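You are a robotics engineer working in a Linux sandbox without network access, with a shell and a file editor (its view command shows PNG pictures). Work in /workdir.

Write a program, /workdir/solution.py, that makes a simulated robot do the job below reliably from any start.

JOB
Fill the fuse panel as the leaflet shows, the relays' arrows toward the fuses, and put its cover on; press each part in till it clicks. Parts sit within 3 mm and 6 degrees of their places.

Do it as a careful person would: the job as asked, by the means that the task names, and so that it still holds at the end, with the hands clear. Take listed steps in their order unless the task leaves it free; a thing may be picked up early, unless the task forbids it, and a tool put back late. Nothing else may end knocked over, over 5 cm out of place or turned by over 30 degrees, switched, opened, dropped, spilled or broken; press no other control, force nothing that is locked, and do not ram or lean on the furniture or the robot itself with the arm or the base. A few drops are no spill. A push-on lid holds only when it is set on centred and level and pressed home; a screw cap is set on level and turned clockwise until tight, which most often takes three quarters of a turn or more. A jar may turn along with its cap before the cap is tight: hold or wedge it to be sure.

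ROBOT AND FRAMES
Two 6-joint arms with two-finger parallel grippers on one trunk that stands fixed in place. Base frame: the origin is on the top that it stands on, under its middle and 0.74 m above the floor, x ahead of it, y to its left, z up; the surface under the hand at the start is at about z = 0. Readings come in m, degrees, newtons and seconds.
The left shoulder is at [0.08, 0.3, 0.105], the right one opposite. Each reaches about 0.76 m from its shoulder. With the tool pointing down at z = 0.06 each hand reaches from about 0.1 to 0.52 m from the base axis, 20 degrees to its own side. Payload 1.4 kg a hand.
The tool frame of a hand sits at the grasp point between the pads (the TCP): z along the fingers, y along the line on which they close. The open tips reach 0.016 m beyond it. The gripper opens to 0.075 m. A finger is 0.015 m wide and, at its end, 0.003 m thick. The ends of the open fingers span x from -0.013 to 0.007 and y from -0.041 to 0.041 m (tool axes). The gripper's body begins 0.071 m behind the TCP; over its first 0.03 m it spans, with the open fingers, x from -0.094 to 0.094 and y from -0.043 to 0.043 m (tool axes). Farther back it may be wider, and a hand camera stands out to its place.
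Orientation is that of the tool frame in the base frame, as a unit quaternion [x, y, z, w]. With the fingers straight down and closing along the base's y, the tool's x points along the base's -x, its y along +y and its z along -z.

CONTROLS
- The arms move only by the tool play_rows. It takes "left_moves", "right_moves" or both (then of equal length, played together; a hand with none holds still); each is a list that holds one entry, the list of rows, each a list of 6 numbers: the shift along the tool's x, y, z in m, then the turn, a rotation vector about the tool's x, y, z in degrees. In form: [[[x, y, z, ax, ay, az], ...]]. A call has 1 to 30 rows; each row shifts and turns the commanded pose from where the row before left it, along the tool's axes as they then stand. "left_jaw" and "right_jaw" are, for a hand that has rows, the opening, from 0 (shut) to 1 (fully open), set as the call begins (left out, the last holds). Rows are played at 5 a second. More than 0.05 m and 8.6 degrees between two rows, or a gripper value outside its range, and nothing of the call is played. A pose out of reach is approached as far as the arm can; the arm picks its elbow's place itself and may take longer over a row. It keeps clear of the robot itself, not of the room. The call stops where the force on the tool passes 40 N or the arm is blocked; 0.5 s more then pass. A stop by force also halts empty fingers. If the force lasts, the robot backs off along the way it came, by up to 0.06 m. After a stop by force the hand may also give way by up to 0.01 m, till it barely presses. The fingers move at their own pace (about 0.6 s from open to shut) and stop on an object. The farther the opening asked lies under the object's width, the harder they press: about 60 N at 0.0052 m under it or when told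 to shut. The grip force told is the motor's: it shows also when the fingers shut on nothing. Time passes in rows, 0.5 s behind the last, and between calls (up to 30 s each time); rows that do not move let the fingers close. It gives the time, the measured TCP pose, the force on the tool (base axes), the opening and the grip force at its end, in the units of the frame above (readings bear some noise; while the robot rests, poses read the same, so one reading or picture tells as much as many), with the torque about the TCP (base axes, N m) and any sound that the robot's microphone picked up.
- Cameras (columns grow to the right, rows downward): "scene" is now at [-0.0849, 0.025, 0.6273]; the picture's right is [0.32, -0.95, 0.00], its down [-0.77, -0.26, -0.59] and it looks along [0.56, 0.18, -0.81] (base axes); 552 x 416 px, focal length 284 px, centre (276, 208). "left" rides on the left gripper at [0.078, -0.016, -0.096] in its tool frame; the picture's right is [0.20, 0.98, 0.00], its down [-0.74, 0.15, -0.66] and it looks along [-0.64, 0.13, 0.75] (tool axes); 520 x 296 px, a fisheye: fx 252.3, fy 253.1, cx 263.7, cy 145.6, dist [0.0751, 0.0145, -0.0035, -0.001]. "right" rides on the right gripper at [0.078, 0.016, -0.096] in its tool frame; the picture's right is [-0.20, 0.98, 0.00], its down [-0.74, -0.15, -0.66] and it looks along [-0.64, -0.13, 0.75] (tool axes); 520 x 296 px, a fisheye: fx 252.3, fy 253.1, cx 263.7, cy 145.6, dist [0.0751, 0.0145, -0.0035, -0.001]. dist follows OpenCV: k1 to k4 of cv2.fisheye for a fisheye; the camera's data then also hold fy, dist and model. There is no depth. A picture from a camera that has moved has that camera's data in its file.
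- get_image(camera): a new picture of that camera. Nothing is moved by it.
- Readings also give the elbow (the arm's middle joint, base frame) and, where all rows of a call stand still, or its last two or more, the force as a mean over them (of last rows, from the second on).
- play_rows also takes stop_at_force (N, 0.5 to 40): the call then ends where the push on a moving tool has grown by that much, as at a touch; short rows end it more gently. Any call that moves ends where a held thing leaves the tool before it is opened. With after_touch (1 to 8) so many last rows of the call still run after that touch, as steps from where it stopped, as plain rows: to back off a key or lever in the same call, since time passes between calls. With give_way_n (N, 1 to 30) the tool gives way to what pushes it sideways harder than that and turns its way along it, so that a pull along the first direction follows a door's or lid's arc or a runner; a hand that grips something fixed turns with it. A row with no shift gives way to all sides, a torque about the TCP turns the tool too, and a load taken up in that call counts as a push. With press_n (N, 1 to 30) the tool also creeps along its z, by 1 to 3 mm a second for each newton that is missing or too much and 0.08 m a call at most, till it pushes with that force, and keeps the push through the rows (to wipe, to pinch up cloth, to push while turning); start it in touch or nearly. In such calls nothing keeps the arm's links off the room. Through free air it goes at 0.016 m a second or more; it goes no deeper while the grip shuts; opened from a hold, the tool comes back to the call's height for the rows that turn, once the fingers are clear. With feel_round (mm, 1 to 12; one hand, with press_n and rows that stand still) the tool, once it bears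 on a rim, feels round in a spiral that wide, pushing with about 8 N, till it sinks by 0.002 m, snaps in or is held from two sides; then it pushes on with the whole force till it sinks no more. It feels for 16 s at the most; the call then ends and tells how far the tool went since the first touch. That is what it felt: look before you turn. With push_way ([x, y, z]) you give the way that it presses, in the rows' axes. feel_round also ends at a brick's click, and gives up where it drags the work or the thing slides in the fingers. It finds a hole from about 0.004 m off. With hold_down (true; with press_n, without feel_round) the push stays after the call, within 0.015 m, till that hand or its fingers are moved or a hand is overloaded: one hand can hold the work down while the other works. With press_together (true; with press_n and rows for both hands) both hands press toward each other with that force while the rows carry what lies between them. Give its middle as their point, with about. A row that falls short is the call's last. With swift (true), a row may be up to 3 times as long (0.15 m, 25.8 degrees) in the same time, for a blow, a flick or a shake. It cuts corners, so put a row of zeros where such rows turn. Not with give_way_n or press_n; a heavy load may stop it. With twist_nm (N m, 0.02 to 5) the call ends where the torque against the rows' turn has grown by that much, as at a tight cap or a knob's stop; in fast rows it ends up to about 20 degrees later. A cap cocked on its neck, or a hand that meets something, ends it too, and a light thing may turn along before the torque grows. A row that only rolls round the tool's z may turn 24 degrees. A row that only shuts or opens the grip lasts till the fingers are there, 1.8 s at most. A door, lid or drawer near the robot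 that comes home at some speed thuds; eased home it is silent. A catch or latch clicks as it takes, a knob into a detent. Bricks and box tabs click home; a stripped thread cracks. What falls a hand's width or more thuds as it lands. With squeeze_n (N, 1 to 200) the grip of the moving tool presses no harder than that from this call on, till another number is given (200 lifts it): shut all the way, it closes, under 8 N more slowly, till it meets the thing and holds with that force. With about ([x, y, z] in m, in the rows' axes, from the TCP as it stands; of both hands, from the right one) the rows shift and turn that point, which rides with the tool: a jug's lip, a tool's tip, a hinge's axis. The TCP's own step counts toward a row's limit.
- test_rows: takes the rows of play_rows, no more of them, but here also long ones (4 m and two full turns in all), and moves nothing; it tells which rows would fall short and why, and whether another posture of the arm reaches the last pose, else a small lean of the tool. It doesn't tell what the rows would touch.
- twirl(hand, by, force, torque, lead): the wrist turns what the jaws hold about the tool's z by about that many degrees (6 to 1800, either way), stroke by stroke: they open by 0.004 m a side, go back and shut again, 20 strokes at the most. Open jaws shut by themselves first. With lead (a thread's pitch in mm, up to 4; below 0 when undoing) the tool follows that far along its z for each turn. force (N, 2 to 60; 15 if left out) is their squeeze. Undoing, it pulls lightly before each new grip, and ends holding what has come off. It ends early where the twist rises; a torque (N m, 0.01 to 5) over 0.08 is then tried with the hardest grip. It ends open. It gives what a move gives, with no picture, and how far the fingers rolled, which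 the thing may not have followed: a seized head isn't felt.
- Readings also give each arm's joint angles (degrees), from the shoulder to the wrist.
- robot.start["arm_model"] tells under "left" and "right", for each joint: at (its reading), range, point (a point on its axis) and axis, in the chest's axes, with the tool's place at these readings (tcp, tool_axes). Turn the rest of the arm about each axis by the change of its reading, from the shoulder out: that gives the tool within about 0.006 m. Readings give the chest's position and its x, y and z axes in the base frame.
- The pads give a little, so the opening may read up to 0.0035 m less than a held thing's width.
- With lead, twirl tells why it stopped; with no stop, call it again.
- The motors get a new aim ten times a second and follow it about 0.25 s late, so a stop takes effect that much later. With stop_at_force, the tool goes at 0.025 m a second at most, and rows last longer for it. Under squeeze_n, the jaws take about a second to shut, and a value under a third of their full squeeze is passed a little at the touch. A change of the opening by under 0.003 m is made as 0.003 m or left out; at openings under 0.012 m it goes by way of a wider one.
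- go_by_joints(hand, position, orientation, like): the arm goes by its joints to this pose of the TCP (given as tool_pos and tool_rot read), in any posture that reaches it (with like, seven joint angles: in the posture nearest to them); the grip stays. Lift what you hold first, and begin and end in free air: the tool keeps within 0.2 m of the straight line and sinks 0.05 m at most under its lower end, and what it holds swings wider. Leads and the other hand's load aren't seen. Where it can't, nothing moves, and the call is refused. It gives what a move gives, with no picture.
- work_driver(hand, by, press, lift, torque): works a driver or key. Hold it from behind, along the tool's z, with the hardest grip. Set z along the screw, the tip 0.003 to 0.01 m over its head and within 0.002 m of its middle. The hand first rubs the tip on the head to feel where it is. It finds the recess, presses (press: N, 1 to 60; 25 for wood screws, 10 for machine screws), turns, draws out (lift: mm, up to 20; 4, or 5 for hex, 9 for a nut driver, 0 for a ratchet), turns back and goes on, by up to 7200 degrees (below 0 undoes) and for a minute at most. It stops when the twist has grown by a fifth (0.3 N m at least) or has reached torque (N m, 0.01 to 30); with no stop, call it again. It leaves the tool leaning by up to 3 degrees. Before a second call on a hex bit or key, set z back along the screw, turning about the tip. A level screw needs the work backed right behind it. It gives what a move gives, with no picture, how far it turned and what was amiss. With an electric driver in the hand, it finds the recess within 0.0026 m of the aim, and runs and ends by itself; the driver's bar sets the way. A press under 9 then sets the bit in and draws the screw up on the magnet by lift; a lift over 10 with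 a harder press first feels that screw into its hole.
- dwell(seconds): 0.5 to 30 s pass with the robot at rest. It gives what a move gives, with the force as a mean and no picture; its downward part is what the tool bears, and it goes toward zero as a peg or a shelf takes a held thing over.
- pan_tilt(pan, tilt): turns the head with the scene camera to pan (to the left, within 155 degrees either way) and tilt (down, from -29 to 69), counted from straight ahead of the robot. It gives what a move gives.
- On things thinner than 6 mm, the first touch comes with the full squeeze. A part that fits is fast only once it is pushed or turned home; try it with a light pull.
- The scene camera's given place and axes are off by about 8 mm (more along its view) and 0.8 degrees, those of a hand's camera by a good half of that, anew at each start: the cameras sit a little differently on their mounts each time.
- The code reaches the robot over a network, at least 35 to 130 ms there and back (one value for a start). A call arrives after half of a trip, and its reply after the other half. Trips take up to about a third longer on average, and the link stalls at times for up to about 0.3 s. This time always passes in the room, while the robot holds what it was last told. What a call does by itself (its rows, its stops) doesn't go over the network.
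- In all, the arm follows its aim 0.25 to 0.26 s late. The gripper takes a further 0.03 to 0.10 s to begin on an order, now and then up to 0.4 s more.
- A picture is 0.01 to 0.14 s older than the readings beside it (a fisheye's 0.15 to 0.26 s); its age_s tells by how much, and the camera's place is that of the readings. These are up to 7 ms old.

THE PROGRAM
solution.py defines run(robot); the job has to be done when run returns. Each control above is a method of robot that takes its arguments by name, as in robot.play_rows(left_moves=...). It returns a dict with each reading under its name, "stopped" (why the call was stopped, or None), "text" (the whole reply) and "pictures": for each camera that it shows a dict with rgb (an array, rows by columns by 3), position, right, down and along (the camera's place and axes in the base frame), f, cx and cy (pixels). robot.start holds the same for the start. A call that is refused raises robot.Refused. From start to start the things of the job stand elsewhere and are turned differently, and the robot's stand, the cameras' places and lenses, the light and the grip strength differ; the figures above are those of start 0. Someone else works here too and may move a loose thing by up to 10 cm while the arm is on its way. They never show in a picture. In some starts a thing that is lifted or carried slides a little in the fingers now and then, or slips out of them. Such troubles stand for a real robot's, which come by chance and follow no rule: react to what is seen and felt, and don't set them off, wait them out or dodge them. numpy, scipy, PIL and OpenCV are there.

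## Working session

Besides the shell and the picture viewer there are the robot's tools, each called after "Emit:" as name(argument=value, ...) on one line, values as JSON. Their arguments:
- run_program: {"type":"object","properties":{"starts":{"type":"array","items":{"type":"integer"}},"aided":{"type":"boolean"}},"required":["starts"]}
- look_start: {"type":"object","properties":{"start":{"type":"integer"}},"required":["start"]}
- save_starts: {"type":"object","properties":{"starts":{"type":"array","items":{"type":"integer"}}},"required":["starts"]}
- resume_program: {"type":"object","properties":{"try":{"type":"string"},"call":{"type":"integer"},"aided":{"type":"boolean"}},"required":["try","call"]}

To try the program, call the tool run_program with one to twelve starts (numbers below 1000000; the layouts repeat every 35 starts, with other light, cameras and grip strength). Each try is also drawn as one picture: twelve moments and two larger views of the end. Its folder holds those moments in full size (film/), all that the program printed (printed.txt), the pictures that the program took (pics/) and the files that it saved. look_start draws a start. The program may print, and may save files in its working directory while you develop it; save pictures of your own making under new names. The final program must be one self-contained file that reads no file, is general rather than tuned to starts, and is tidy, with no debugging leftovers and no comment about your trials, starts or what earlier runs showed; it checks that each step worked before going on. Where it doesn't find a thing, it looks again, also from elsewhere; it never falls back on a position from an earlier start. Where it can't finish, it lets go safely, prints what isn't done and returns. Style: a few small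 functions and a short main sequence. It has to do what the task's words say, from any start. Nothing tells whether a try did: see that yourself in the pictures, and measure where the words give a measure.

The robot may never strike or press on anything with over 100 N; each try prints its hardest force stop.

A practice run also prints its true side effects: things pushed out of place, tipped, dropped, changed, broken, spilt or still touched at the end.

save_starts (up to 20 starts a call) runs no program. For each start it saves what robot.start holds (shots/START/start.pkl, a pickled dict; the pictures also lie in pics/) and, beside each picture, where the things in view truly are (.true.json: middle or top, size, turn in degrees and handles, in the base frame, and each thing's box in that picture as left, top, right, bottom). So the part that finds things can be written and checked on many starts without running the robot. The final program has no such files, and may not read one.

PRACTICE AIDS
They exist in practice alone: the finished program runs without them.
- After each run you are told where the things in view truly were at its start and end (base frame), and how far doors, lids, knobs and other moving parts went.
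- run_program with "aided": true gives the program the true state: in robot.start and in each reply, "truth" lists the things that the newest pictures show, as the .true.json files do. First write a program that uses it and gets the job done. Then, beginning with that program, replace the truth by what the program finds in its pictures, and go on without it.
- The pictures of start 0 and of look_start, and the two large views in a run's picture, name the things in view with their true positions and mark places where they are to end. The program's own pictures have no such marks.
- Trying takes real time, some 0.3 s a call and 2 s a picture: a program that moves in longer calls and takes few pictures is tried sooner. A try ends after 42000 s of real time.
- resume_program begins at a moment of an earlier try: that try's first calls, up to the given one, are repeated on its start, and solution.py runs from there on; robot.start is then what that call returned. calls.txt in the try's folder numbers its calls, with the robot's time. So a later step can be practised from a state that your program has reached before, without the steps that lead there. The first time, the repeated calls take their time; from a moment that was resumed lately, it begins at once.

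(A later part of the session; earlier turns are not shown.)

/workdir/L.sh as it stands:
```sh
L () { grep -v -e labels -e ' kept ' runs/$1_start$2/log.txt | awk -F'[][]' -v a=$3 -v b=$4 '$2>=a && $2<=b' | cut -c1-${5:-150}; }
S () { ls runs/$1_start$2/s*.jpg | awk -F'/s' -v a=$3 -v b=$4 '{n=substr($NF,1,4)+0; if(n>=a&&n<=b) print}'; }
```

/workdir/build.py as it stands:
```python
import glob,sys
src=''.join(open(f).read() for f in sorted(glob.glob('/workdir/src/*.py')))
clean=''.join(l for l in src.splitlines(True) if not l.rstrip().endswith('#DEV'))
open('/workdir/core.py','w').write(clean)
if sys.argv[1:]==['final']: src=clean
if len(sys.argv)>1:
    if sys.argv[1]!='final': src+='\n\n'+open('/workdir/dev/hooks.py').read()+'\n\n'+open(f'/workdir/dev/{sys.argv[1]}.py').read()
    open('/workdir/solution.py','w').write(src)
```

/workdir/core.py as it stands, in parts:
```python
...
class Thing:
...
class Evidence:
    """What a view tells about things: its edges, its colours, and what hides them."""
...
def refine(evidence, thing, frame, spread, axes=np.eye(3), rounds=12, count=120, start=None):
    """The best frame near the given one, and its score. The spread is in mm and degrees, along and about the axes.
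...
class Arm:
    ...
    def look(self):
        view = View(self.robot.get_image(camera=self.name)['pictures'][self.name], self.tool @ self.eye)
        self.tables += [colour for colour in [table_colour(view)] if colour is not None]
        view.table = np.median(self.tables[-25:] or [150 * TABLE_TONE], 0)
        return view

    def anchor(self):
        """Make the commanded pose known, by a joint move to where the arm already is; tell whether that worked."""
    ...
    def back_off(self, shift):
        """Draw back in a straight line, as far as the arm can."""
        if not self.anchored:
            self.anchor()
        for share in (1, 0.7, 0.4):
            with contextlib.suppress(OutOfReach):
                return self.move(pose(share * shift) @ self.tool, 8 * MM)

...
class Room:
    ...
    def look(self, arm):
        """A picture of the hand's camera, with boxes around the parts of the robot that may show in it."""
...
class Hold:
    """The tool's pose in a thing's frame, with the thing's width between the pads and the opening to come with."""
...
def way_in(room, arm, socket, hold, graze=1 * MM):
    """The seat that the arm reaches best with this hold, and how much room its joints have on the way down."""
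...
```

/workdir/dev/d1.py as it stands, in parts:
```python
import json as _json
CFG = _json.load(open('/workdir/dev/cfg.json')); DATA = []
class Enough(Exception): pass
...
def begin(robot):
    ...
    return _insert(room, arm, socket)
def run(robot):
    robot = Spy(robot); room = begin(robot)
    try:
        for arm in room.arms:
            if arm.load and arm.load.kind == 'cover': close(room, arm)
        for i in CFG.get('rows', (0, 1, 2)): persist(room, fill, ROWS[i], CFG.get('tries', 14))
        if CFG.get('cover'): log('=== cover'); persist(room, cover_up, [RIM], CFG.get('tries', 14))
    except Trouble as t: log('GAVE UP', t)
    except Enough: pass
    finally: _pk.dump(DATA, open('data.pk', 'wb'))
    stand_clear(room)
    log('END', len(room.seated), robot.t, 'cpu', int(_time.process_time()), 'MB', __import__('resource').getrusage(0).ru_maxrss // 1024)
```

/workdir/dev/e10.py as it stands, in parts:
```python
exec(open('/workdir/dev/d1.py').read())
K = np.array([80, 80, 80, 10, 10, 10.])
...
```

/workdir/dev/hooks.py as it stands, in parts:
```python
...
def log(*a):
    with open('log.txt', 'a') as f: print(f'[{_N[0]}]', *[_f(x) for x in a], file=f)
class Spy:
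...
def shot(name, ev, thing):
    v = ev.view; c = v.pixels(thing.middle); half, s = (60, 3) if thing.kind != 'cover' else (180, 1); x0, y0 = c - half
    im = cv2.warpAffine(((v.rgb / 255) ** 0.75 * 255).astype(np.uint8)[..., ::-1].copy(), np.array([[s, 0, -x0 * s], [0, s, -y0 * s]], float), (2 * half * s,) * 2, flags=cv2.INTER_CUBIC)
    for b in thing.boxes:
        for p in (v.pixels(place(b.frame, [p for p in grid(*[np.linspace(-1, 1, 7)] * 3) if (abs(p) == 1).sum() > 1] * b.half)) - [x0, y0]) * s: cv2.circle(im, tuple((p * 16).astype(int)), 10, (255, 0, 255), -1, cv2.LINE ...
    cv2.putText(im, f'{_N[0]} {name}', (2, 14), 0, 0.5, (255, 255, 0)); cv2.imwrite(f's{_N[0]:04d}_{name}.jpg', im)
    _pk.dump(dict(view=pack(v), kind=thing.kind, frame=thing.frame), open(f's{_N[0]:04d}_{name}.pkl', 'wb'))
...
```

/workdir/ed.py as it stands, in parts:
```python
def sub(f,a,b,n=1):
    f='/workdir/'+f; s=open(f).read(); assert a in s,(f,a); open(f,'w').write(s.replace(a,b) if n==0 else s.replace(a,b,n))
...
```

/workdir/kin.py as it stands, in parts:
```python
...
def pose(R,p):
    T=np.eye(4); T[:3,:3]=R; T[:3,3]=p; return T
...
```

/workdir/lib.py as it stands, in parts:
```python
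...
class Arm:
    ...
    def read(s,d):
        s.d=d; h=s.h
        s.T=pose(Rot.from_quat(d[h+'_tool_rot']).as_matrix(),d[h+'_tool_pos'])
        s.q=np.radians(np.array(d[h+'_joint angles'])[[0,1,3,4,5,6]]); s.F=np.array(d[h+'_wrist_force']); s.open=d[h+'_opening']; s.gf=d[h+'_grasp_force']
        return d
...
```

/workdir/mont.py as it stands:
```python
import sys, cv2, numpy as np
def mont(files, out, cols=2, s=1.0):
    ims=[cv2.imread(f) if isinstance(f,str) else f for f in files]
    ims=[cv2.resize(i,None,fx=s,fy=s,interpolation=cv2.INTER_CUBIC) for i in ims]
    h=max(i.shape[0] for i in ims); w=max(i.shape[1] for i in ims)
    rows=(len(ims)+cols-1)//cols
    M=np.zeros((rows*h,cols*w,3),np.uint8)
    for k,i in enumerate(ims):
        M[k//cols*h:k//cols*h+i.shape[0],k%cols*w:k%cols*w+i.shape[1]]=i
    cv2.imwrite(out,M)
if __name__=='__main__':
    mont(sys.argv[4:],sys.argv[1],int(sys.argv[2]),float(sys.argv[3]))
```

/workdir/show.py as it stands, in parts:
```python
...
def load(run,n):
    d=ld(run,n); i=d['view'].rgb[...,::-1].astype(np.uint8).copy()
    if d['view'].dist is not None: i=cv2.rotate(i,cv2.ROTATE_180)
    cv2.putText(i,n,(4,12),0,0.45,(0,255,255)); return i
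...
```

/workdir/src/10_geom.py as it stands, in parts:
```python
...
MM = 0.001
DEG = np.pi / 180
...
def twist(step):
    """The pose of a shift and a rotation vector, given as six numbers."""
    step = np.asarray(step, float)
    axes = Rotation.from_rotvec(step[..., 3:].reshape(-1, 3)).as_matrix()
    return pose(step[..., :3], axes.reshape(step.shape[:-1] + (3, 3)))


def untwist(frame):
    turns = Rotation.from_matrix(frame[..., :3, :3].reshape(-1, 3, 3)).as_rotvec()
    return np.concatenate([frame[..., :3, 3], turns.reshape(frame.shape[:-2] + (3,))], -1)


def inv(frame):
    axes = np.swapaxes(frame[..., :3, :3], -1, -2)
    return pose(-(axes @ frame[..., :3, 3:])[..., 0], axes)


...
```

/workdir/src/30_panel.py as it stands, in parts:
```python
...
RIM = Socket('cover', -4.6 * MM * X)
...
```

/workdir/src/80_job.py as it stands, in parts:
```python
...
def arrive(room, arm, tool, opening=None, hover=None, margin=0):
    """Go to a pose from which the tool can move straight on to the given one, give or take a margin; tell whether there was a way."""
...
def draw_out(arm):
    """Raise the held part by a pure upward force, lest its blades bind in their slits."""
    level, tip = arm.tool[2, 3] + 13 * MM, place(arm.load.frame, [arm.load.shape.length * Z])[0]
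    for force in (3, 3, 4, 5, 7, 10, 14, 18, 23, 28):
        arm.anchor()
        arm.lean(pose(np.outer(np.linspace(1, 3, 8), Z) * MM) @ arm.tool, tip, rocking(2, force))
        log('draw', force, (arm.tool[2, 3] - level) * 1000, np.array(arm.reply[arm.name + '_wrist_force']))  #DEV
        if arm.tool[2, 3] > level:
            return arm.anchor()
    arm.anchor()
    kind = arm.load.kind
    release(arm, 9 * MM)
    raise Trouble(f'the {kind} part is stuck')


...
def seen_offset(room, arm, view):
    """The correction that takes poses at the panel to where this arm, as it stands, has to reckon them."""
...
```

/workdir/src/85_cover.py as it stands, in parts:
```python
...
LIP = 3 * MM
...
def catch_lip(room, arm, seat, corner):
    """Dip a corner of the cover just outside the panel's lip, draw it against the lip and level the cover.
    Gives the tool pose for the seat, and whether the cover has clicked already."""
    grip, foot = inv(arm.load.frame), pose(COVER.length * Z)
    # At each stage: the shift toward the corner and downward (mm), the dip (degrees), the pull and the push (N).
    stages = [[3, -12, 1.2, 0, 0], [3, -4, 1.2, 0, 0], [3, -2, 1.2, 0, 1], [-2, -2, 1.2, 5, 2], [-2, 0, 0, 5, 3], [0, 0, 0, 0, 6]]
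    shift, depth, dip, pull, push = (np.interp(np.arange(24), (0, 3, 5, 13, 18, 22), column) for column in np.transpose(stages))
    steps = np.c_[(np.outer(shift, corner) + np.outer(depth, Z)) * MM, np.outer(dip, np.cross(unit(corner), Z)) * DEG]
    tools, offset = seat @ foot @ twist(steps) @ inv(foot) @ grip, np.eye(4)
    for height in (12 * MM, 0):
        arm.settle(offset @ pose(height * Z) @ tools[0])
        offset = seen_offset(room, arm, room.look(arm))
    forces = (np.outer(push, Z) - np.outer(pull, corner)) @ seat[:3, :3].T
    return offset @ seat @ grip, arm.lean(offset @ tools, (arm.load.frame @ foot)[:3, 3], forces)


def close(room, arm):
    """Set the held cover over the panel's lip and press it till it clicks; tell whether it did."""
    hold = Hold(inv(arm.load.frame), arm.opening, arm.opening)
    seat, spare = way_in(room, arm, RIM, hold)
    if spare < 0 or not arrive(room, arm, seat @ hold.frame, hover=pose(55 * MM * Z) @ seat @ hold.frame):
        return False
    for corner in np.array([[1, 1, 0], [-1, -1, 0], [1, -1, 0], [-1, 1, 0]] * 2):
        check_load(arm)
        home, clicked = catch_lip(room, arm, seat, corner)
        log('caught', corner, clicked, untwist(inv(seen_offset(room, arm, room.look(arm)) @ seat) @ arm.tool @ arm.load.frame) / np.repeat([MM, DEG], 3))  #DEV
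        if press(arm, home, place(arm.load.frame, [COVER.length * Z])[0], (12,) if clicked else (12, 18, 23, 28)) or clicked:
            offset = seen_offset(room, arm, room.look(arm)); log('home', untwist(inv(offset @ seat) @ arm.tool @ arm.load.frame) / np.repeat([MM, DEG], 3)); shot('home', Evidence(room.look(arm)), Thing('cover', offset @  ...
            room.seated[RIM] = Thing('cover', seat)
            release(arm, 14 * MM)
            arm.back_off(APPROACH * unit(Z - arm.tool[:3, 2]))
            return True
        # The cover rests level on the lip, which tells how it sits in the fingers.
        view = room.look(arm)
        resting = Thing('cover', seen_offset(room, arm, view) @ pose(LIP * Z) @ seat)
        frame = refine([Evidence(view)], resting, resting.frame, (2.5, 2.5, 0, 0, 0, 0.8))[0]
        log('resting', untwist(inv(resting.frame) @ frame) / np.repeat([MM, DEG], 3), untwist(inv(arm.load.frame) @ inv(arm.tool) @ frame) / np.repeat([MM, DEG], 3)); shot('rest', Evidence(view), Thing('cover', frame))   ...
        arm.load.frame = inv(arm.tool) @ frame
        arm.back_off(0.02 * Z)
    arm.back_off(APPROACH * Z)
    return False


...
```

```bash
cd /workdir && cat src/70_holds.py; . ./L.sh; grep -n -A40 '=== cover' runs/045_start90/log.txt | grep -v -e labels -e kept | cut -c1-170
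```

```text
# ---------------------------------------------------------------- how to hold a part

# Tool axes, in a part's frame, for fingers that close along its x, y or z.
ACROSS = np.array([spin(Z, 90 * DEG), np.eye(4), spin(X, 90 * DEG)])
POCKET_DEPTH = 6 * MM
APPROACH = 40 * MM


@dataclass(eq=False)
class Hold:
    """The tool's pose in a thing's frame, with the thing's width between the pads and the opening to come with."""
    frame: np.ndarray
    width: float
    opening: float
    cost: float = 0
    socket: Socket = None


def behind(tool, distance):
    return tool @ pose(np.multiply.outer(distance, -Z))


def closing_axis(hold_frame):
    return np.abs(hold_frame[:3, 1]).argmax()


def seats(room, socket):
    """The frames that a part may have when it is home in its socket."""
    shape = SHAPES[socket.kind]
    height = shape.length if shape is COVER else 2 * shape.half[2] - POCKET_DEPTH
    yaws = {RELAY: [0], FUSE: [-90, 90], COVER: [0, 180]}[shape]
    return [room.panel @ pose(socket.mouth + height * Z) @ HEAD_UP @ spin(Z, yaw * DEG) for yaw in yaws]


def way_in(room, arm, socket, hold, graze=1 * MM):
    """The seat that the arm reaches best with this hold, and how much room its joints have on the way down."""
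    options = []
    for seat in seats(room, socket):
        q, spare = arm.solve(pose(np.outer([0, 20 * MM, 42 * MM], Z)) @ seat @ hold.frame)
        # A nearly straight elbow is too stiff to feel the way in.
        spare = np.minimum(spare, q[:, 2] + 41 * DEG)
        clear = spare.min() > 0 and room.gap(arm, q, hold.width + 7 * MM, alone=True, loaded=False).min() > -graze
        options.append((seat, spare.min() if clear else -1))
    return max(options, key=lambda option: option[1])


def head_holds(room, arm, row, kind):
    """The holds from the head with which the arm can set a part into an open socket of a row, the best first."""
    half, holds = SHAPES[kind].half, []
    sockets = [socket for socket in row if socket.kind == kind and socket not in room.seated]
    for socket, axis, flip, lean in itertools.product(sockets, (0, 1), (0, np.pi), (0, -10, 10, -20, 20, -30, 30)):
        frame = pose((9 - abs(lean) / 15) * MM * Z) @ ACROSS[axis] @ spin(Y, lean * DEG) @ spin(Z, flip) @ pose(-TIP * Z)
        hold = Hold(frame, 2 * half[axis], 2 * half[axis] + 16 * MM, socket=socket)
        spare = way_in(room, arm, socket, hold)[1]
        if spare > 4 * DEG:
            hold.cost = (lean / 22) ** 2 + ramp(spare, 14 * DEG, 4 * DEG)
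            holds.append(hold)
    return sorted(holds, key=lambda hold: hold.cost)


def passes(shape, giver, holds):
    """Those of the holds that a second hand can take while a first one, at this pose in the part's frame, has it."""
    axis, tried = closing_axis(giver), set()
    boxes = [box.at(giver) for extra in (0, 16 * MM) for box in hand_boxes(2 * shape.half[axis] + extra)]
    for hold in holds:
        if closing_axis(hold.frame) + axis == 1 and hold.frame.tobytes() not in tried:
            tried.add(hold.frame.tobytes())
            points = np.concatenate([hand_points(hold.width), hand_points(hold.opening)])
            if gap_to(boxes, place(behind(hold.frame, np.array([0, 0.015, 0.03])), points)).min() > 2.5 * MM:
                yield hold


def side_holds(thing, rich):
    """Holds that come at a resting part from above; the rich choice also has askew and off-centre ones."""
    shape, holds = thing.shape, []
    rolls, slides = ((0, -6, 6, -14, 14), (0, -6, 6)) if rich else ([0], [0])
    options = grid(np.arange(24) * 15, (0, 180), rolls, slides, (0.67, 0.35, 0, -0.4), (16, 7))
    lean, flip, roll, slide, share, slack = (options * [DEG, DEG, DEG, MM, 1, MM]).T
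    for axis in range(3):
        width, aim = (shape.length, shape.length / 2) if axis == 2 else (2 * shape.half[axis], 1.2 * shape.half[2])
        axes = ACROSS[axis] @ spin(Y, lean) @ spin(Z, flip)
        extent = (shape.half / (np.abs(axes[:, :3, 2]) + 1e-9)).min(-1)
        frames = pose(aim * Z) @ axes @ pose(np.outer(slide, X) + np.outer(share * extent, Z)) @ spin(X, roll) @ pose(-TIP * Z)
        tools = thing.frame @ frames
        lowest = place(tools, [TIP * Z])[:, 0, 2] - 6 * MM * np.abs(tools[:, 2, 0]) - (width + slack) / 2 * np.abs(tools[:, 2, 1])
        tilt, overlap = np.arccos(np.clip(-tools[:, 2, 2], -1, 1)), extent * (1 + share) - np.abs(np.sin(roll)) * width / 2
        # A finger may get wedged between a relay's blades.
        costs = ((tilt / (30 * DEG)) ** 2 + np.abs(roll) / (8 * DEG) + np.abs(slide) / (6 * MM) + 0.8 * (slack < 10 * MM)
                 + 4 * ramp(overlap, 8 * MM, 2 * MM) ** 2 + np.abs(overlap - 17 * MM) / 0.05 + (axis == 2) * (6 if shape is RELAY else 1))
        fitting = (tilt < 50 * DEG) & (lowest > 0.9 * MM) & (overlap > 2 * MM)
        holds += [Hold(frames[i], width, width + slack[i], costs[i]) for i in np.flatnonzero(fitting)]
    return holds


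def rate_holds(room, thing, holds):
    """The arms and holds with which a thing can be reached, with costs that grow where it is tight, the best first."""
    rated = []
    for arm, opening in itertools.product(room.arms, {hold.opening for hold in holds}):
        some = [hold for hold in holds if hold.opening == opening]
        tools = thing.frame @ np.array([hold.frame for hold in some])
        q, spare = arm.solve(behind(tools[:, None], np.array([0, 0.4, 1]) * APPROACH))
        spare = spare.min(1)
        for stage in range(3):
            alive = spare > 2 * DEG
            gaps = np.full(len(some), 1.) if stage == 0 else gaps
            gaps[alive] = np.minimum(gaps[alive], room.gap(arm, q[alive, stage], opening, thing, alone=True))
            spare[gaps < -1 * MM] = 0
        costs = 8 * ramp(gaps, 6 * MM, -1 * MM) ** 2 + 2 * ramp(spare, 12 * DEG, 2 * DEG) ** 2
        rated += [(some[i].cost + costs[i], arm, some[i]) for i in np.flatnonzero(spare > 2 * DEG)]
    return sorted(rated, key=lambda option: option[0])


def plan_pick(room, thing, takers):
    """Arms and holds for picking a part, the best first. One that allows a handover is worth some trouble."""
    rolls, setbacks = [spin(Z, k * 90 * DEG) for k in range(4 if thing.shape is RELAY else 1)], room.setbacks_at(thing.middle)
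    rated = rate_holds(room, thing, side_holds(thing, False))
    if setbacks or not rated or rated[0][0] > 2.5:
        rated = rate_holds(room, thing, side_holds(thing, True))
    costs = np.array([cost for cost, _, _ in rated]) + 3.5
    for i, (cost, arm, hold) in enumerate(rated[:150]):
        if cost < costs.min() + 0.7:
            onward = [next(passes(thing.shape, roll @ hold.frame, takers[room.other(arm)]), None) for roll in rolls]
            costs[i] = cost + np.mean([min(one.cost, 3) if one else 3.5 for one in onward])
    return [rated[i][1:] for i in np.argsort(costs + room.random.uniform(0, min(setbacks, 2), len(costs)))]


def plan_meeting(room, giver, hold):
    """Postures of the giver in which the other arm can take the part with this hold, the best first."""
    taker, count = room.other(giver), 30000
    parts = pose(room.random.uniform((0.1, -0.13, 0.07), (0.32, 0.13, 0.19), (count, 3)), Rotation.random(count, room.random).as_matrix())
    spare = np.full(count, 25 * DEG)
    for arm, frame, distance in [(giver, inv(giver.load.frame), 0), (taker, hold.frame, 0), (giver, inv(giver.load.frame), 0.05), (taker, hold.frame, 0.05)]:
        spare = np.minimum(spare, arm.solve(parts @ behind(frame, distance))[1])
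        parts, spare = parts[spare > 8 * DEG], spare[spare > 8 * DEG]
    spots = parts[:, :3, 3]
    worth = 2 * spare - 3 * spots[:, 2] + 6 * np.minimum(PANEL_BOXES[0].at(room.panel).distance(spots * [1, 1, 0]).clip(0), 0.06)
    parts = parts[np.argsort(-worth)[:150]]
    mine, theirs = giver.solve(parts @ inv(giver.load.frame))[0], taker.solve(parts @ hold.frame)[0]
    gaps = np.min([room.gap(giver, mine, 0.04, alone=True), room.gap(taker, theirs, 0.04, alone=True),
                   room.gap(taker, taker.solve(parts @ behind(hold.frame, 0.05))[0], 0.04, alone=True),
                   ball_gap(arm_balls(giver.chain(mine)), BALL_RADII, arm_balls(taker.chain(theirs)), BALL_RADII)], 0)
    return mine[gaps > 0.025]


def plan_lay(room, arm, giver):
    """Tool poses that lay the held part on free table where the giver can pick it from above, the best first."""
    load, count = arm.load, 4000
    sides = load.frame[:3, :2 if load.shape is RELAY else 1].T
    side = max([*sides, *-sides], key=lambda axis: axis[2] - 0.3 * abs(axis[1]))
    down = turn(unit(np.cross(Z, side) + 1e-9 * Y), min(np.arccos(np.clip(side[2], -1, 1)), 38 * DEG)) @ Z
    attitude = pose(axes=Rotation.align_vectors([-Z], [down])[0].as_matrix())
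    lowest = place(attitude, np.concatenate([hand_points(arm.opening + 12 * MM)] + [box.corners() for box in load.boxes]))[:, 2].min()
    spots = room.random.uniform((0.08, -0.4, 1.5 * MM - lowest), (0.45, 0.4, 1.5 * MM - lowest), (count, 3))
    tools = pose(spots, turn(Z, room.random.uniform(-np.pi, np.pi, count))) @ attitude
    parts = tools @ load.frame
    middles = place(parts, [load.shape.half * Z]) * [1, 1, 0] + 5 * MM * Z
    facing = heading(parts[:, :3, 2] - 0.3 * tools[:, :3, 2])
    picks = pose(middles[:, 0] + 0.03 * Z, turn(Z, facing)) @ HEAD_UP
    q, spare = arm.solve(behind(tools[:, None], np.array([0, APPROACH])))
    spare = np.minimum(spare.min(1), giver.solve(picks)[1])
    space = np.min([box.distance(middles[:, 0]) for box in room.boxes()], 0)
    worth = np.minimum(spare, 20 * DEG) / (20 * DEG) + np.minimum(space, 0.065) / 0.02 - 2 * np.abs(spots[:, 1] - 0.1 * giver.side)
    worth += ramp(POLE[0].distance(middles[:, 0]), 0.06, 0.15)
    best = np.argsort(-np.where((spare > 4 * DEG) & (space > 0.03), worth, -9))[:60]
    gaps = np.minimum(*(room.gap(arm, q[best, stage], arm.opening + 12 * MM, alone=True) for stage in (0, 1)))
    return tools[best[(gaps > 4 * MM) & (spare[best] > 4 * DEG) & (space[best] > 0.03)]]


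def leeway(room, spots, skip):
    """How much free table there is around each spot. The arms' bases and the pole call for a wide berth."""
    rim = sample(cv2.distanceTransform(np.uint8(room.table), cv2.DIST_L2, 3), (spots - CELLS[0, 0])[None, :, 1::-1] / CELL)[0] * CELL
    posts = [norm((spots - post)[:, :2]) - 0.1 for post in (room.arms[0].base, room.arms[1].base, POLE[0].frame[:3, 3])]
    return np.min([rim, *posts, *(box.distance(spots) for box in room.boxes(skip))], 0).clip(max=0.06)


def plan_drag(room, thing):
    """Arms, tool poses on top of a cramped part, and shifts that would give it more room, the best first."""
    count, random, boxes = 6000, room.random, room.boxes(thing)
    shifts = turn(Z, random.uniform(-np.pi, np.pi, count)) @ X * random.uniform(0.03, 0.06, (count, 1))
    gains = leeway(room, thing.middle + shifts, thing) - leeway(room, thing.middle[None], thing)
    track = thing.middle + np.linspace(0, 1, 6)[:, None] * shifts[:, None]
    useful = (gains > 12 * MM) & (gap_to(boxes, track) > min(gap_to(boxes, track[:1, :1])[0] - 2 * MM, 0.02))
    tilts = random.uniform(0, 45 * DEG, count)
    axes = turn(Z, random.uniform(-np.pi, np.pi, count)) @ turn(Y, np.pi + tilts) @ turn(Z, random.uniform(-np.pi, np.pi, count))
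    top = np.append(thing.middle[:2], thing.boxes[0].corners()[:, 2].max())
    tools, plans = pose(top + np.outer(np.abs(axes[:, 2, :2]) @ (6 * MM, 3 * MM), Z), axes) @ pose(-TIP * Z), []
    for arm in room.arms:
        q, spare = arm.solve(np.stack([behind(tools, APPROACH), tools, pose(shifts) @ tools], 1))
        some = np.flatnonzero(useful & (spare.min(1) > 5 * DEG))[:300]
        gaps = room.gap(arm, q[some].reshape(-1, 6), 0, thing, alone=True).reshape(-1, 3).min(1) if len(some) else []
        plans += [(gains[i] + 3 * gap - 0.01 * tilts[i], arm, tools[i], shifts[i]) for i, gap in zip(some, gaps) if gap > 3 * MM]
    return [plan[1:] for plan in sorted(plans, key=lambda plan: -plan[0])]
523:[2219] === cover
524-[2256] cover 8 [459.4 -190.4 54.7] 175.19
525-[2263] pre cover right 0 tilt 30 open 35.0 q 0.89 cost 1.44
526-[2269] down [-2.8 0.7 -0.6]
527-[2272] load [-0.8 0.4 -0.1 -0.2 0.4 -0.4] 0.88
532-[2290] caught [1 1 0] False [-9.2 -8.8 -6.3 2.2 -1.6 -0.7]
533-[2294] pressed False 28 F 21.4 3565.7
534-[2295] eased 8.47 [0.7 0.0 0.9]
536-[2296] resting [6.7 -0.3 -0.0 -0.0 -0.0 -0.5] [15.5 8.4 2.4 -2.5 1.0 0.4]
540-[2311] caught [-1 -1  0] False [12.9 5.9 -3.2 -0.3 1.4 2.0]
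541-[2315] pressed False 28 F 22.0 3593.3
542-[2316] eased 8.18 [0.7 -1.6 0.2]
544-[2317] resting [-3.7 -3.1 0.0 0.0 0.0 0.7] [-15.8 -8.1 -0.1 -0.0 -1.6 -1.2]
545-[2318] LEAN right 3 [0.4 -0.6 -1.4 2.8 0.3 -0.5] [53.9 24.5 -11.8 -46.0 19.4 28.3]
546-[2319] LEAN right 2 [-0.2 2.0 -1.2 2.5 0.5 0.6] [52.5 26.6 -16.2 -42.2 20.3 30.4]
550-[2332] caught [ 1 -1  0] False [-9.1 5.7 -2.7 -1.1 -1.4 -0.0]
551-[2336] pressed False 28 F 24.9 3621.1
552-[2337] eased 9.07 [1.3 1.1 2.6]
554-[2338] resting [-8.5 0.4 0.1 -0.0 -0.0 -0.9] [0.8 -5.6 -0.5 0.6 0.9 -0.6]
558-[2353] caught [-1  1  0] False [1.3 -4.1 -2.4 1.3 0.8 -1.2]
559-[2357] TEXT play_rows  heard: snap
560-[2357] pressed True 28 F 16.5 3648.9
561-[2358] eased 8.06 [-0.2 0.2 0.9]
563-[2359] home [1.7 -6.1 1.4 0.8 0.8 -1.0]
```

```bash
cd /workdir && cat dev/hooks.py ed.py; grep -n 'kept c' runs/04*/log.txt runs/03*/log.txt; for r in runs/04*/ runs/03[6-9]*/; do echo $r; sed -n '/=== cover/,$p' $r/log.txt | grep -e caught -e 'pre cover' -e ' home' | cut -c1-120; done
```

```text
# ======== development hooks
import pickle as _pk, time as _time, os as _os
np.set_printoptions(precision=2, suppress=True, linewidth=170)
_LOG = []
_N = [0]
def _f(x): return ' '.join(map(str, map(_f, x))) if isinstance(x, tuple) else '[' + ' '.join('%.1f' % v for v in x) + ']' if isinstance(x, np.ndarray) and x.dtype.kind == 'f' and x.ndim == 1 else round(float(x), 2) if isinstance(x, (float, np.floating)) else x
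def log(*a):
    with open('log.txt', 'a') as f: print(f'[{_N[0]}]', *[_f(x) for x in a], file=f)
class Spy:
    def __init__(s, r): s._r = r; s.start = r.start; s.Refused = r.Refused; s.truth = r.start.get('truth'); s.t = r.start['time']; s.last = None
    def __getattr__(s, n):
        f = getattr(s._r, n)
        def g(**k):
            d = f(**k); _N[0] += 1
            if d.get('truth'): s.truth = d['truth']
            s.t = d.get('time', s.t); s.last = {k: d[k] for k in ('time', 'left_tool_pos', 'right_tool_pos')} if 'left_tool_pos' in d else s.last
            odd = [l for l in d.get('text', '').split('\n') if l.strip() and not l.startswith(('stopped', 'time:', 'left_', 'right_', 'chest', 'head pan')) and 'joints allow' not in l and not l.startswith('stops so far')]
            if n == 'test_rows' and odd and 'every row' not in d['text']: log('refused') if _LOG[-1:] != ['r'] else 0; _LOG.append('r'); return d
            if n == 'play_rows': _LOG.append('p')
            if n != 'get_image' and 'every row' not in d.get('text', '') and (odd or d.get('stopped')): log('TEXT', n, (d.get('stopped') or '').replace('; the commanded pose is now the measured one', '').replace('it sank and bears again, or is held from two sides', 'sank').replace('stopped in ', ''), *[__import__('re').sub(r'rows? (\d+, )+', '', o)[:150].replace('tool went since the first touch', 'went') for o in odd])
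            return d
        return g
def snap(name, arm, view=None):
    v = view or arm.look()
    _pk.dump(dict(view={**vars(v), 'rgb': v.rgb.astype(np.uint8)}, tool=arm.tool, eye=arm.eye, opening=arm.opening, q=arm.q, truth=arm.robot.truth, hand=arm.name), open(f'{name}.pkl', 'wb'))
    return v
def scene(name, robot):
    v = View(robot.get_image(camera='scene')['pictures']['scene'])
    _pk.dump(dict(view={**vars(v), 'rgb': v.rgb.astype(np.uint8)}, truth=robot.truth), open(f'{name}.pkl', 'wb'))
    return v
_send = Arm.send
def _logsend(a, aims, *r, **k):
    _send(a, aims, *r, **k)
    if np.abs(a.aim - a.read).max() > 3 * DEG: log('LEAN', a.name, len(aims), (a.aim - a.read) / DEG, a.read / DEG)
Arm.send = _logsend
def pack(v): return {**vars(v), 'rgb': v.rgb.astype(np.uint8), 'screens': [(b.frame, b.half) for b in getattr(v, 'screens', [])]}
def unpack(d):
    v = View.__new__(View); vars(v).update(d); v.screens = [Box(*b) for b in d.get('screens', [])]; return v
def shot(name, ev, thing):
    v = ev.view; c = v.pixels(thing.middle); half, s = (60, 3) if thing.kind != 'cover' else (180, 1); x0, y0 = c - half
    im = cv2.warpAffine(((v.rgb / 255) ** 0.75 * 255).astype(np.uint8)[..., ::-1].copy(), np.array([[s, 0, -x0 * s], [0, s, -y0 * s]], float), (2 * half * s,) * 2, flags=cv2.INTER_CUBIC)
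    for b in thing.boxes:
        for p in (v.pixels(place(b.frame, [p for p in grid(*[np.linspace(-1, 1, 7)] * 3) if (abs(p) == 1).sum() > 1] * b.half)) - [x0, y0]) * s: cv2.circle(im, tuple((p * 16).astype(int)), 10, (255, 0, 255), -1, cv2.LINE_AA, 4)
    cv2.putText(im, f'{_N[0]} {name}', (2, 14), 0, 0.5, (255, 255, 0)); cv2.imwrite(f's{_N[0]:04d}_{name}.jpg', im)
    _pk.dump(dict(view=pack(v), kind=thing.kind, frame=thing.frame), open(f's{_N[0]:04d}_{name}.pkl', 'wb'))
def restore(robot, path):
    d = _pk.load(open(path, 'rb')); room = Room(robot); room.panel = d['panel']; room.furniture = [Box(*b) for b in d['furniture']]
    room.table, room.loose, room.seated = d.get('table'), [Thing(*t) for t in d.get('loose', [])], {(SOCKETS + [RIM])[k]: Thing(*t) for k, t in d.get('seated', {}).items()}
    room.setbacks, room.lost, room.random = d.get('setbacks', []), d.get('lost'), d.get('random', room.random)
    for a, s in zip(room.arms, d['arms']):
        a.flaws, a.sightings, a.aim, a.anchored, a.tables, a.home, a.home_spot = s['flaws'], s['sightings'], s['aim'], s.get('anchored', True), s['tables'], s['home'], s['home_spot']
        a.load = s.get('load') and Thing(*s['load']); a.note(robot.start); a.width = a.opening; a.sent = s.get('sent', a.aim)
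    return room
def keep(room, name):
    th = lambda t: t and (t.kind, t.frame); S = SOCKETS + [RIM]
    _pk.dump(dict(t=room.robot.t, panel=room.panel, table=room.table, furniture=[(b.frame, b.half) for b in room.furniture], loose=[th(t) for t in room.loose], seated={S.index(k): th(t) for k, t in room.seated.items()}, setbacks=room.setbacks, lost=room.lost, random=room.random,
        arms=[dict(flaws=a.flaws, sightings=a.sightings, aim=a.aim, sent=a.sent, read=a.read, anchored=a.anchored, tables=a.tables, home=a.home, home_spot=a.home_spot, load=th(a.load)) for a in room.arms]), open(f'{name}.state', 'wb')); log('kept', name, 't', room.robot.t)
    _os.makedirs('/workdir/states', exist_ok=True); __import__('shutil').copy(f'{name}.state', '/workdir/states/' + key(room.robot.last))
def key(d): return '%.1f_%.3f_%.3f' % (d['time'], d['left_tool_pos'][0], d['right_tool_pos'][0])
def sub(f,a,b,n=1):
    f='/workdir/'+f; s=open(f).read(); assert a in s,(f,a); open(f,'w').write(s.replace(a,b) if n==0 else s.replace(a,b,n))
def func(f,name,new):
    """replace a top-level function"""
    import re
    f='/workdir/'+f; s=open(f).read(); m=re.search(r'^def '+name+r'\(.*?(?=^\n\n\S|\Z)',s,re.S|re.M); assert m,name
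    open(f,'w').write(s[:m.start()]+new.lstrip('\n')+s[m.end():])
def meth(f,name,new):
    import re
    f='/workdir/'+f; s=open(f).read(); m=re.search(r'^    def '+name+r'\(.*?(?=^\n    (?:def|@)|^\n\n\S|\Z)',s,re.S|re.M); assert m,name
    open(f,'w').write(s[:m.start()]+new.lstrip('\n')+s[m.end():])
runs/041_start36/log.txt:436:[1762] kept c t 2843.8
runs/041_start41/log.txt:401:[1738] kept c t 2783.7
runs/041_start42/log.txt:408:[1735] kept c t 2858.8
runs/041_start52/log.txt:396:[1659] kept c t 2643.5
runs/041_start66/log.txt:427:[1894] kept c t 3012.7
runs/045_start72/log.txt:453:[1785] kept c t 2851.7
runs/045_start90/log.txt:528:[2272] kept c t 3531.8
runs/037_start3/log.txt:6:[44] kept c t 3129.1
runs/038_start0/log.txt:545:[2325] kept c t 3736.6
runs/038_start12/log.txt:905:[2229] kept c t 3593.4
runs/038_start12/log.txt:941:[2277] kept c t 3650.4
runs/038_start9/log.txt:383:[1718] kept c t 2676.0
runs/040_start7/
runs/041_start36/
[1756] pre cover right 0 tilt 19 open 35.0 q 1.0 cost 0.77
[1776] caught [1 1 0] False [0.6 -0.5 -2.4 0.3 -0.2 -0.4]
[1780] home [0.2 -0.3 -1.7 0.3 0.2 0.3]
runs/041_start37/
runs/041_start41/
[1732] pre cover right 1 tilt 19 open 75.0 q 1.03 cost 2.14
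[1754] caught [1 1 0] False [0.5 0.3 -2.2 0.1 -0.3 -0.7]
[1759] home [-0.4 0.3 -0.5 -0.2 0.0 -0.6]
runs/041_start42/
[1728] pre cover right 0 tilt 9 open 35.0 q 1.01 cost 0.51
[1752] caught [1 1 0] False [0.4 -0.3 -2.4 0.3 -0.1 -0.0]
[1757] home [1.1 -0.1 -1.2 0.3 0.0 0.2]
runs/041_start52/
[1650] pre cover left 1 tilt 20 open 75.0 q 1.11 cost 2.14
[1677] caught [1 1 0] False [-11.0 -4.8 -6.1 1.3 -2.7 0.7]
[1699] caught [-1 -1  0] False [7.7 1.7 -0.6 0.1 1.9 0.5]
[1706] home [9.3 1.3 1.4 0.2 2.8 0.2]
runs/041_start55/
runs/041_start62/
runs/041_start66/
[1885] pre cover right 0 tilt 10 open 35.0 q 1.03 cost 0.43
[1909] caught [1 1 0] False [0.2 -0.1 -3.0 0.4 -0.0 0.1]
[1914] home [0.4 0.4 -1.9 0.2 0.1 0.1]
runs/042_start0/
runs/044_start42/
runs/045_start72/
[1780] pre cover right 0 tilt 30 open 35.0 q 0.91 cost 1.44
[1802] caught [1 1 0] False [0.4 -0.5 -2.6 0.2 -0.0 -0.3]
[1807] home [1.1 -1.0 -0.8 0.1 0.0 -0.6]
runs/045_start90/
[2263] pre cover right 0 tilt 30 open 35.0 q 0.89 cost 1.44
[2290] caught [1 1 0] False [-9.2 -8.8 -6.3 2.2 -1.6 -0.7]
[2311] caught [-1 -1  0] False [12.9 5.9 -3.2 -0.3 1.4 2.0]
[2332] caught [ 1 -1  0] False [-9.1 5.7 -2.7 -1.1 -1.4 -0.0]
[2353] caught [-1  1  0] False [1.3 -4.1 -2.4 1.3 0.8 -1.2]
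[2359] home [1.7 -6.1 1.4 0.8 0.8 -1.0]
runs/036_start3/
[35] pre cover right 1 tilt 19 open 75.0 q 1.02
[152] home [-0.1 0.5 1.6 0.3 -0.3 -0.2]
runs/037_start3/
[35] pre cover right 1 tilt 19 open 75.0 q 1.14
[62] caught [1 1 0] False [-1.4 0.0 -1.1 0.5 -0.0 -0.3]
[67] home [-1.2 -0.3 0.3 0.3 -0.2 -0.3]
runs/038_start0/
[2316] pre cover right 0 tilt 40 open 35.0 q 0.86
[2343] caught [1 1 0] False [-1.0 -0.5 -2.8 0.5 -0.5 0.5]
[2348] home [-1.3 0.4 -1.0 0.0 0.4 0.3]
runs/038_start12/
[2220] pre cover right 0 tilt 40 open 35.0 q 0.96
[2268] pre cover right 0 tilt 39 open 35.0 q 0.88
[2295] caught [1 1 0] False [5.1 -7.5 -6.8 1.6 0.2 0.4]
[2317] caught [-1 -1  0] False [-0.1 0.3 -8.8 -1.4 0.5 -0.4]
[2322] home [-0.7 0.9 -7.0 -1.1 0.3 -0.4]
runs/038_start17/
runs/038_start27/
runs/038_start7/
runs/038_start9/
[1709] pre cover right 1 tilt 19 open 75.0 q 1.0
[1736] caught [1 1 0] False [0.1 -0.2 -2.1 -0.2 -0.2 -0.6]
[1741] home [0.0 -0.1 -1.1 -0.0 0.8 -0.5]
runs/039_start7/sed: can't read runs/042_start0//log.txt: No such file or directory
sed: can't read runs/044_start42//log.txt: No such file or directory
```

```bash
cd /workdir && cp -r src src_045 && python3 - <<'E'
from ed import *
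sub('src/80_job.py',"for force in (3, 3, 4, 5, 7, 10, 14, 18, 23, 28):","for force in (3, 3, 4, 5, 7, 10, 14, 18, 23) + (28,) * 25:")
sub('src/85_cover.py',"""    stages = [[3, -12, 1.2, 0, 0], [3, -4, 1.2, 0, 0], [3, -2, 1.2, 0, 1], [-2, -2, 1.2, 5, 2], [-2, 0, 0, 5, 3], [0, 0, 0, 0, 6]]
    shift, depth, dip, pull, push = (np.interp(np.arange(24), (0, 3, 5, 13, 18, 22), column) for column in np.transpose(stages))
""","""    stages = [[6, -12, 1.5, 0, 0], [6, -4, 1.5, 0, 0], [6, -1, 1.5, 0, 3], [-2, -1, 1.2, 5, 2], [-2, 0, 0, 5, 3], [0, 0, 0, 0, 6]]
    stages = globals().get('STAGES', stages)  #DEV
    shift, depth, dip, pull, push = (np.interp(np.arange(30), (0, 3, 7, 18, 24, 28), column) for column in np.transpose(stages))
""")
sub('src/85_cover.py',"""        resting = Thing('cover', seen_offset(room, arm, view) @ pose(LIP * Z) @ seat)
        frame = refine([Evidence(view)], resting, resting.frame, (2.5, 2.5, 0, 0, 0, 0.8))[0]
""","""        level = seen_offset(room, arm, view) @ pose(LIP * Z) @ seat
        resting = Thing('cover', level @ twist(untwist(inv(level) @ arm.tool @ arm.load.frame) * [1, 1, 0, 0, 0, 1]))
        frame = refine([Evidence(view)], resting, resting.frame, (1.5, 1.5, 0, 0, 0, 0.6))[0]
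""")
s=open('dev/d1.py').read()
s=s[:s.index('def run(robot)')]+'''def run(robot):
    global STAGES
    robot = Spy(robot); room = begin(robot)
    arm = [a for a in room.arms if a.load][0]
    hold = Hold(inv(arm.load.frame), arm.opening, arm.opening)
    seat, spare = way_in(room, arm, RIM, hold)
    arrive(room, arm, seat @ hold.frame, hover=pose(55 * MM * Z) @ seat @ hold.frame)
    for STAGES in CFG['stages']:
        log('stages', STAGES)
        for corner in np.array([[1, 1, 0], [-1, -1, 0], [1, -1, 0], [-1, 1, 0]]):
            home, clicked = catch_lip(room, arm, seat, corner)
            v = room.look(arm)
            log('caught', corner, clicked, untwist(inv(seen_offset(room, arm, v) @ seat) @ arm.tool @ arm.load.frame) / np.repeat([MM, DEG], 3))
            shot('c', Evidence(v), Thing('cover', arm.tool @ arm.load.frame))
            if clicked: return
            arm.anchor(); arm.back_off(0.02 * Z)
'''
open('dev/d2.py','w').write(s)
import json
json.dump({"n":18,"tries":12,"cover":1,"stages":[
 [[6, -12, 1.5, 0, 0], [6, -4, 1.5, 0, 0], [6, -1, 1.5, 0, 3], [-2, -1, 1.2, 5, 2], [-2, 0, 0, 5, 3], [0, 0, 0, 0, 4]],
 [[3, -12, 1.2, 0, 0], [3, -4, 1.2, 0, 0], [3, -2, 1.2, 0, 1], [-2, -2, 1.2, 5, 2], [-2, 0, 0, 5, 3], [0, 0, 0, 0, 4]],
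 [[6, -14, 3, 0, 0], [6, -5, 3, 0, 0], [6, -1, 3, 0, 3], [-2, -1, 1.5, 5, 2], [-2, 0, -0.5, 4, 3], [0, 0, 0, 0, 4]],
]},open('dev/cfg.json','w'))
E
python3 build.py d2
```

```text
(no output)
```

Emit:
resume_program(try="045_start90", call=2272)

```text
start 90: the program ran to its end; ended at 3783 s after 196 calls; force stops 0; side effects: fp cover is still touched; picture: runs/046_start90/film.png
truly, at the start (base frame, m): fifty amp fuse middle [0.488, 0.375, 0.005], turned -77.0 degrees; thirty amp fuse middle [0.303, 0.372, 0.025], turned -90.0 degrees; twenty amp fuse middle [0.36, 0.231, 0.005], turned -151.0 degrees; sixty amp fuse middle [0.195, 0.425, 0.005], turned -152.0 degrees; forty amp fuse middle [0.181, 0.365, 0.005], turned -141.0 degrees; thirty amp fuse middle [0.453, 0.306, 0.005], turned -109.0 degrees; twenty amp fuse middle [0.127, 0.203, 0.005], turned -114.0 degrees; sixty amp fuse middle [0.421, 0.369, 0.005], turned 179.0 degrees; fifty amp fuse middle [0.426, 0.201, 0.015], turned -140.0 degrees; twenty amp fuse middle [0.139, 0.111, 0.005], turned -100.0 degrees; forty amp fuse middle [0.205, 0.235, 0.005], turned 71.0 degrees; thirty amp fuse middle [0.479, 0.237, 0.005], turned -140.0 degrees; grey relay middle [0.341, -0.361, 0.014], turned -40.0 degrees; white relay middle [0.487, 0.098, 0.014], turned 105.0 degrees; grey relay middle [0.054, -0.1, 0.014], turned 158.0 degrees; grey relay middle [0.08, 0.031, 0.014], turned -167.0 degrees
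truly, at the end (base frame, m): fifty amp fuse middle [0.331, 0.175, 0.039], turned 90.0 degrees; thirty amp fuse middle [0.279, 0.025, 0.039], turned 90.0 degrees; twenty amp fuse middle [0.279, 0.085, 0.039], turned 90.0 degrees; sixty amp fuse middle [0.279, 0.145, 0.039], turned 90.0 degrees; forty amp fuse middle [0.279, 0.055, 0.039], turned -90.0 degrees; thirty amp fuse middle [0.331, 0.025, 0.039], turned 90.0 degrees; twenty amp fuse middle [0.279, 0.175, 0.039], turned 90.0 degrees; sixty amp fuse middle [0.331, 0.085, 0.038], turned 90.0 degrees; fifty amp fuse middle [0.279, 0.115, 0.039], turned 90.0 degrees; twenty amp fuse middle [0.331, 0.115, 0.039], turned 90.0 degrees; forty amp fuse middle [0.331, 0.055, 0.039], turned 90.0 degrees; thirty amp fuse middle [0.331, 0.145, 0.039], turned 90.0 degrees; grey relay middle [0.383, 0.058, 0.041], turned -90.0 degrees; white relay middle [0.383, 0.016, 0.042], turned -90.0 degrees; grey relay middle [0.383, 0.1, 0.041], turned -90.0 degrees; grey relay middle [0.383, 0.184, 0.042], turned -90.0 degrees
```

```bash
cd /workdir && grep -v labels runs/046_start90/log.txt | cut -c1-170; rm -f v/a.png; python3 mont.py v/a.png 4 1 $(ls runs/046_start90/s*.jpg | head -8)
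```

```text
[6] stages [[6, -12, 1.5, 0, 0], [6, -4, 1.5, 0, 0], [6, -1, 1.5, 0, 3], [-2, -1, 1.2, 5, 2], [-2, 0, 0, 5, 3], [0, 0, 0, 0, 4]]
[20] caught [1 1 0] False [1.1 -0.6 -2.7 0.5 -0.4 -0.8]
[23] LEAN right 2 [0.1 1.5 -1.4 2.7 -1.2 -0.7] [55.4 27.6 -16.8 -40.7 17.3 29.9]
[36] caught [-1 -1  0] False [1.8 -2.2 -6.5 1.1 0.7 -0.3]
[38] LEAN right 3 [0.3 -0.8 -1.1 2.5 -0.7 -0.7] [53.4 26.6 -15.7 -42.4 19.4 31.0]
[50] caught [ 1 -1  0] False [0.8 -1.3 -3.9 0.6 0.1 -0.1]
[52] LEAN right 3 [0.4 -1.0 -0.9 2.5 -0.9 0.3] [53.4 27.0 -15.8 -42.2 19.3 31.0]
[66] caught [-1  1  0] False [1.2 -1.6 -3.0 1.2 0.2 -0.4]
[68] stages [[3, -12, 1.2, 0, 0], [3, -4, 1.2, 0, 0], [3, -2, 1.2, 0, 1], [-2, -2, 1.2, 5, 2], [-2, 0, 0, 5, 3], [0, 0, 0, 0, 4]]
[82] caught [1 1 0] False [-6.6 -7.8 -6.5 2.2 -0.6 -1.6]
[98] caught [-1 -1  0] False [0.7 -1.3 -3.6 0.6 0.7 0.1]
[100] LEAN right 3 [0.4 -0.9 -1.1 2.6 -0.8 -0.7] [53.6 26.8 -15.3 -42.6 18.8 30.5]
[114] caught [ 1 -1  0] False [0.8 -0.9 -2.7 0.6 -0.1 -0.0]
[130] caught [-1  1  0] False [1.2 -1.6 -2.9 0.7 0.1 -0.5]
[132] stages [[6, -14, 3, 0, 0], [6, -5, 3, 0, 0], [6, -1, 3, 0, 3], [-2, -1, 1.5, 5, 2], [-2, 0, -0.5, 4, 3], [0, 0, 0, 0, 4]]
[146] caught [1 1 0] False [1.1 -1.6 -3.1 0.6 -0.2 -0.5]
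[162] caught [-1 -1  0] False [1.1 -1.0 -3.5 0.4 0.1 -0.1]
[165] LEAN right 3 [-0.5 2.0 -1.3 2.6 0.5 0.8] [52.9 32.6 -26.6 -33.5 19.8 31.2]
[178] caught [ 1 -1  0] False [0.8 -0.5 -2.4 0.6 -0.2 -0.1]
[194] caught [-1  1  0] False [1.1 -1.2 -2.8 0.4 0.4 -0.5]
[196] LEAN right 3 [0.3 -0.6 -1.4 2.8 -0.6 -0.6] [53.4 27.0 -15.3 -42.3 19.2 31.1]
```

View /workdir/v/a.png

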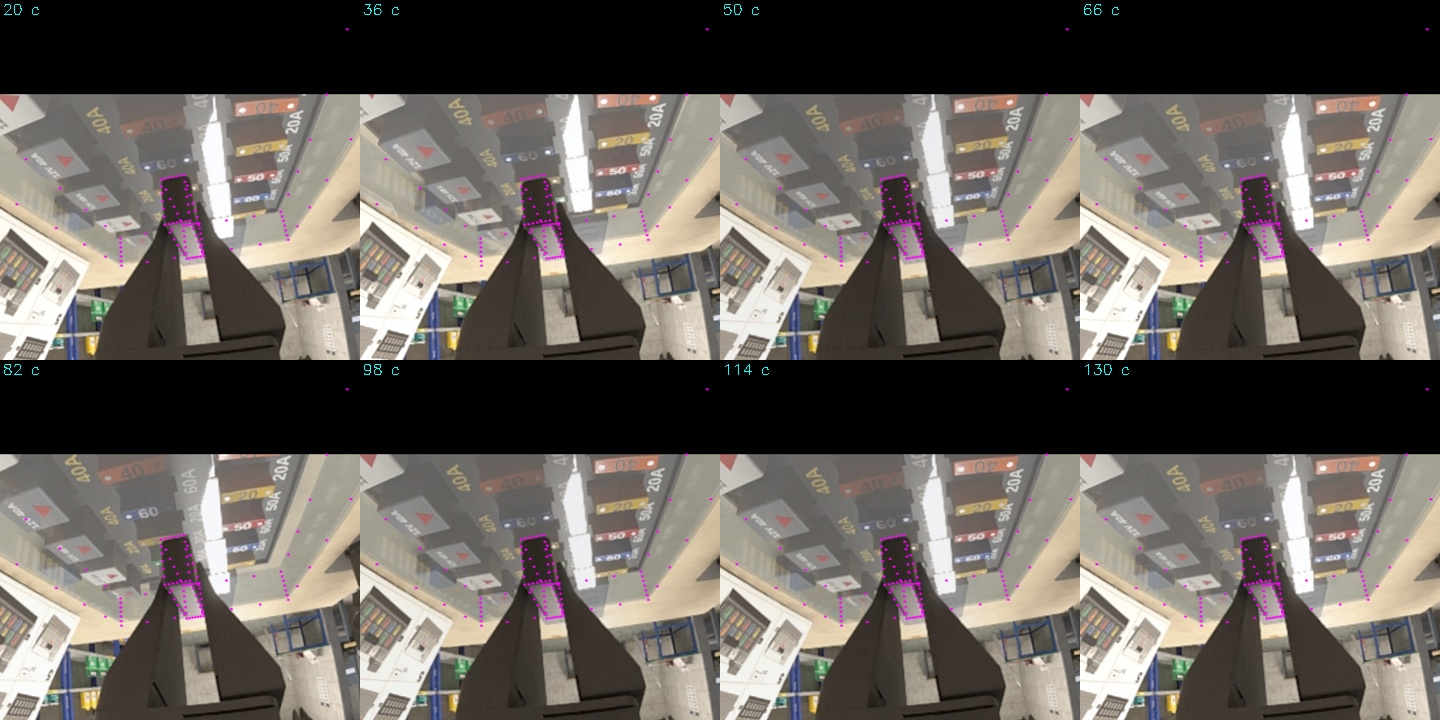

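```bash
cd /workdir && python3 - <<'E'
from ed import *
sub('src/85_cover.py',"""    stages = [[6, -12, 1.5, 0, 0], [6, -4, 1.5, 0, 0], [6, -1, 1.5, 0, 3], [-2, -1, 1.2, 5, 2], [-2, 0, 0, 5, 3], [0, 0, 0, 0, 6]]
    stages = globals().get('STAGES', stages)  #DEV
""","""    stages = [[6, -14, 3, 0, 0], [6, -5, 3, 0, 0], [6, -1, 3, 0, 3], [-2, -1, 1.5, 5, 2], [-2, 0, -0.5, 4, 3], [0, 0, 0, 0, 6]]
""")
import json
json.dump({"n":18,"tries":12,"cover":1},open('dev/cfg.json','w'))
E
python3 build.py d1; df -h /workdir | tail -1; cat sm.py
```

```text
/dev/vda        252G  3.2G   78G   4% /
import sys,glob,re
for d in sorted(glob.glob(f'/workdir/runs/{sys.argv[1]}*'),key=lambda d:int(d.split('start')[1])):
    L=open(d+'/log.txt').read().splitlines(); c=lambda p:sum(bool(re.search(p,l)) for l in L)
    print('##',d.split('/')[-1],L[-1][:60],'| picks',c(' pre '),'laid',c(' laid '),'rubs',c(' rub '),'stuck',c(' stuck '),'noway',c('no way in'),'lean',c('LEAN'),'cover tries',c(' caught '))
    out=[]
    for l in L:
        if re.search('TROUBLE|GAVE UP|TEXT(?!.*heard: snap$)',l): out.append(re.sub(r' \d+\.\d+$','',l.replace('TROUBLE ','').replace('TEXT play_rows ','').replace('the ',''))[:int(sys.argv[2]) if sys.argv[2:] else 70])
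    if out: print('   ','; '.join(out[:14]),'...' if len(out)>14 else '')
    p=open(d+'/printed.txt').read().strip()
    if p: print('    PRINTED',p[-400:])
```

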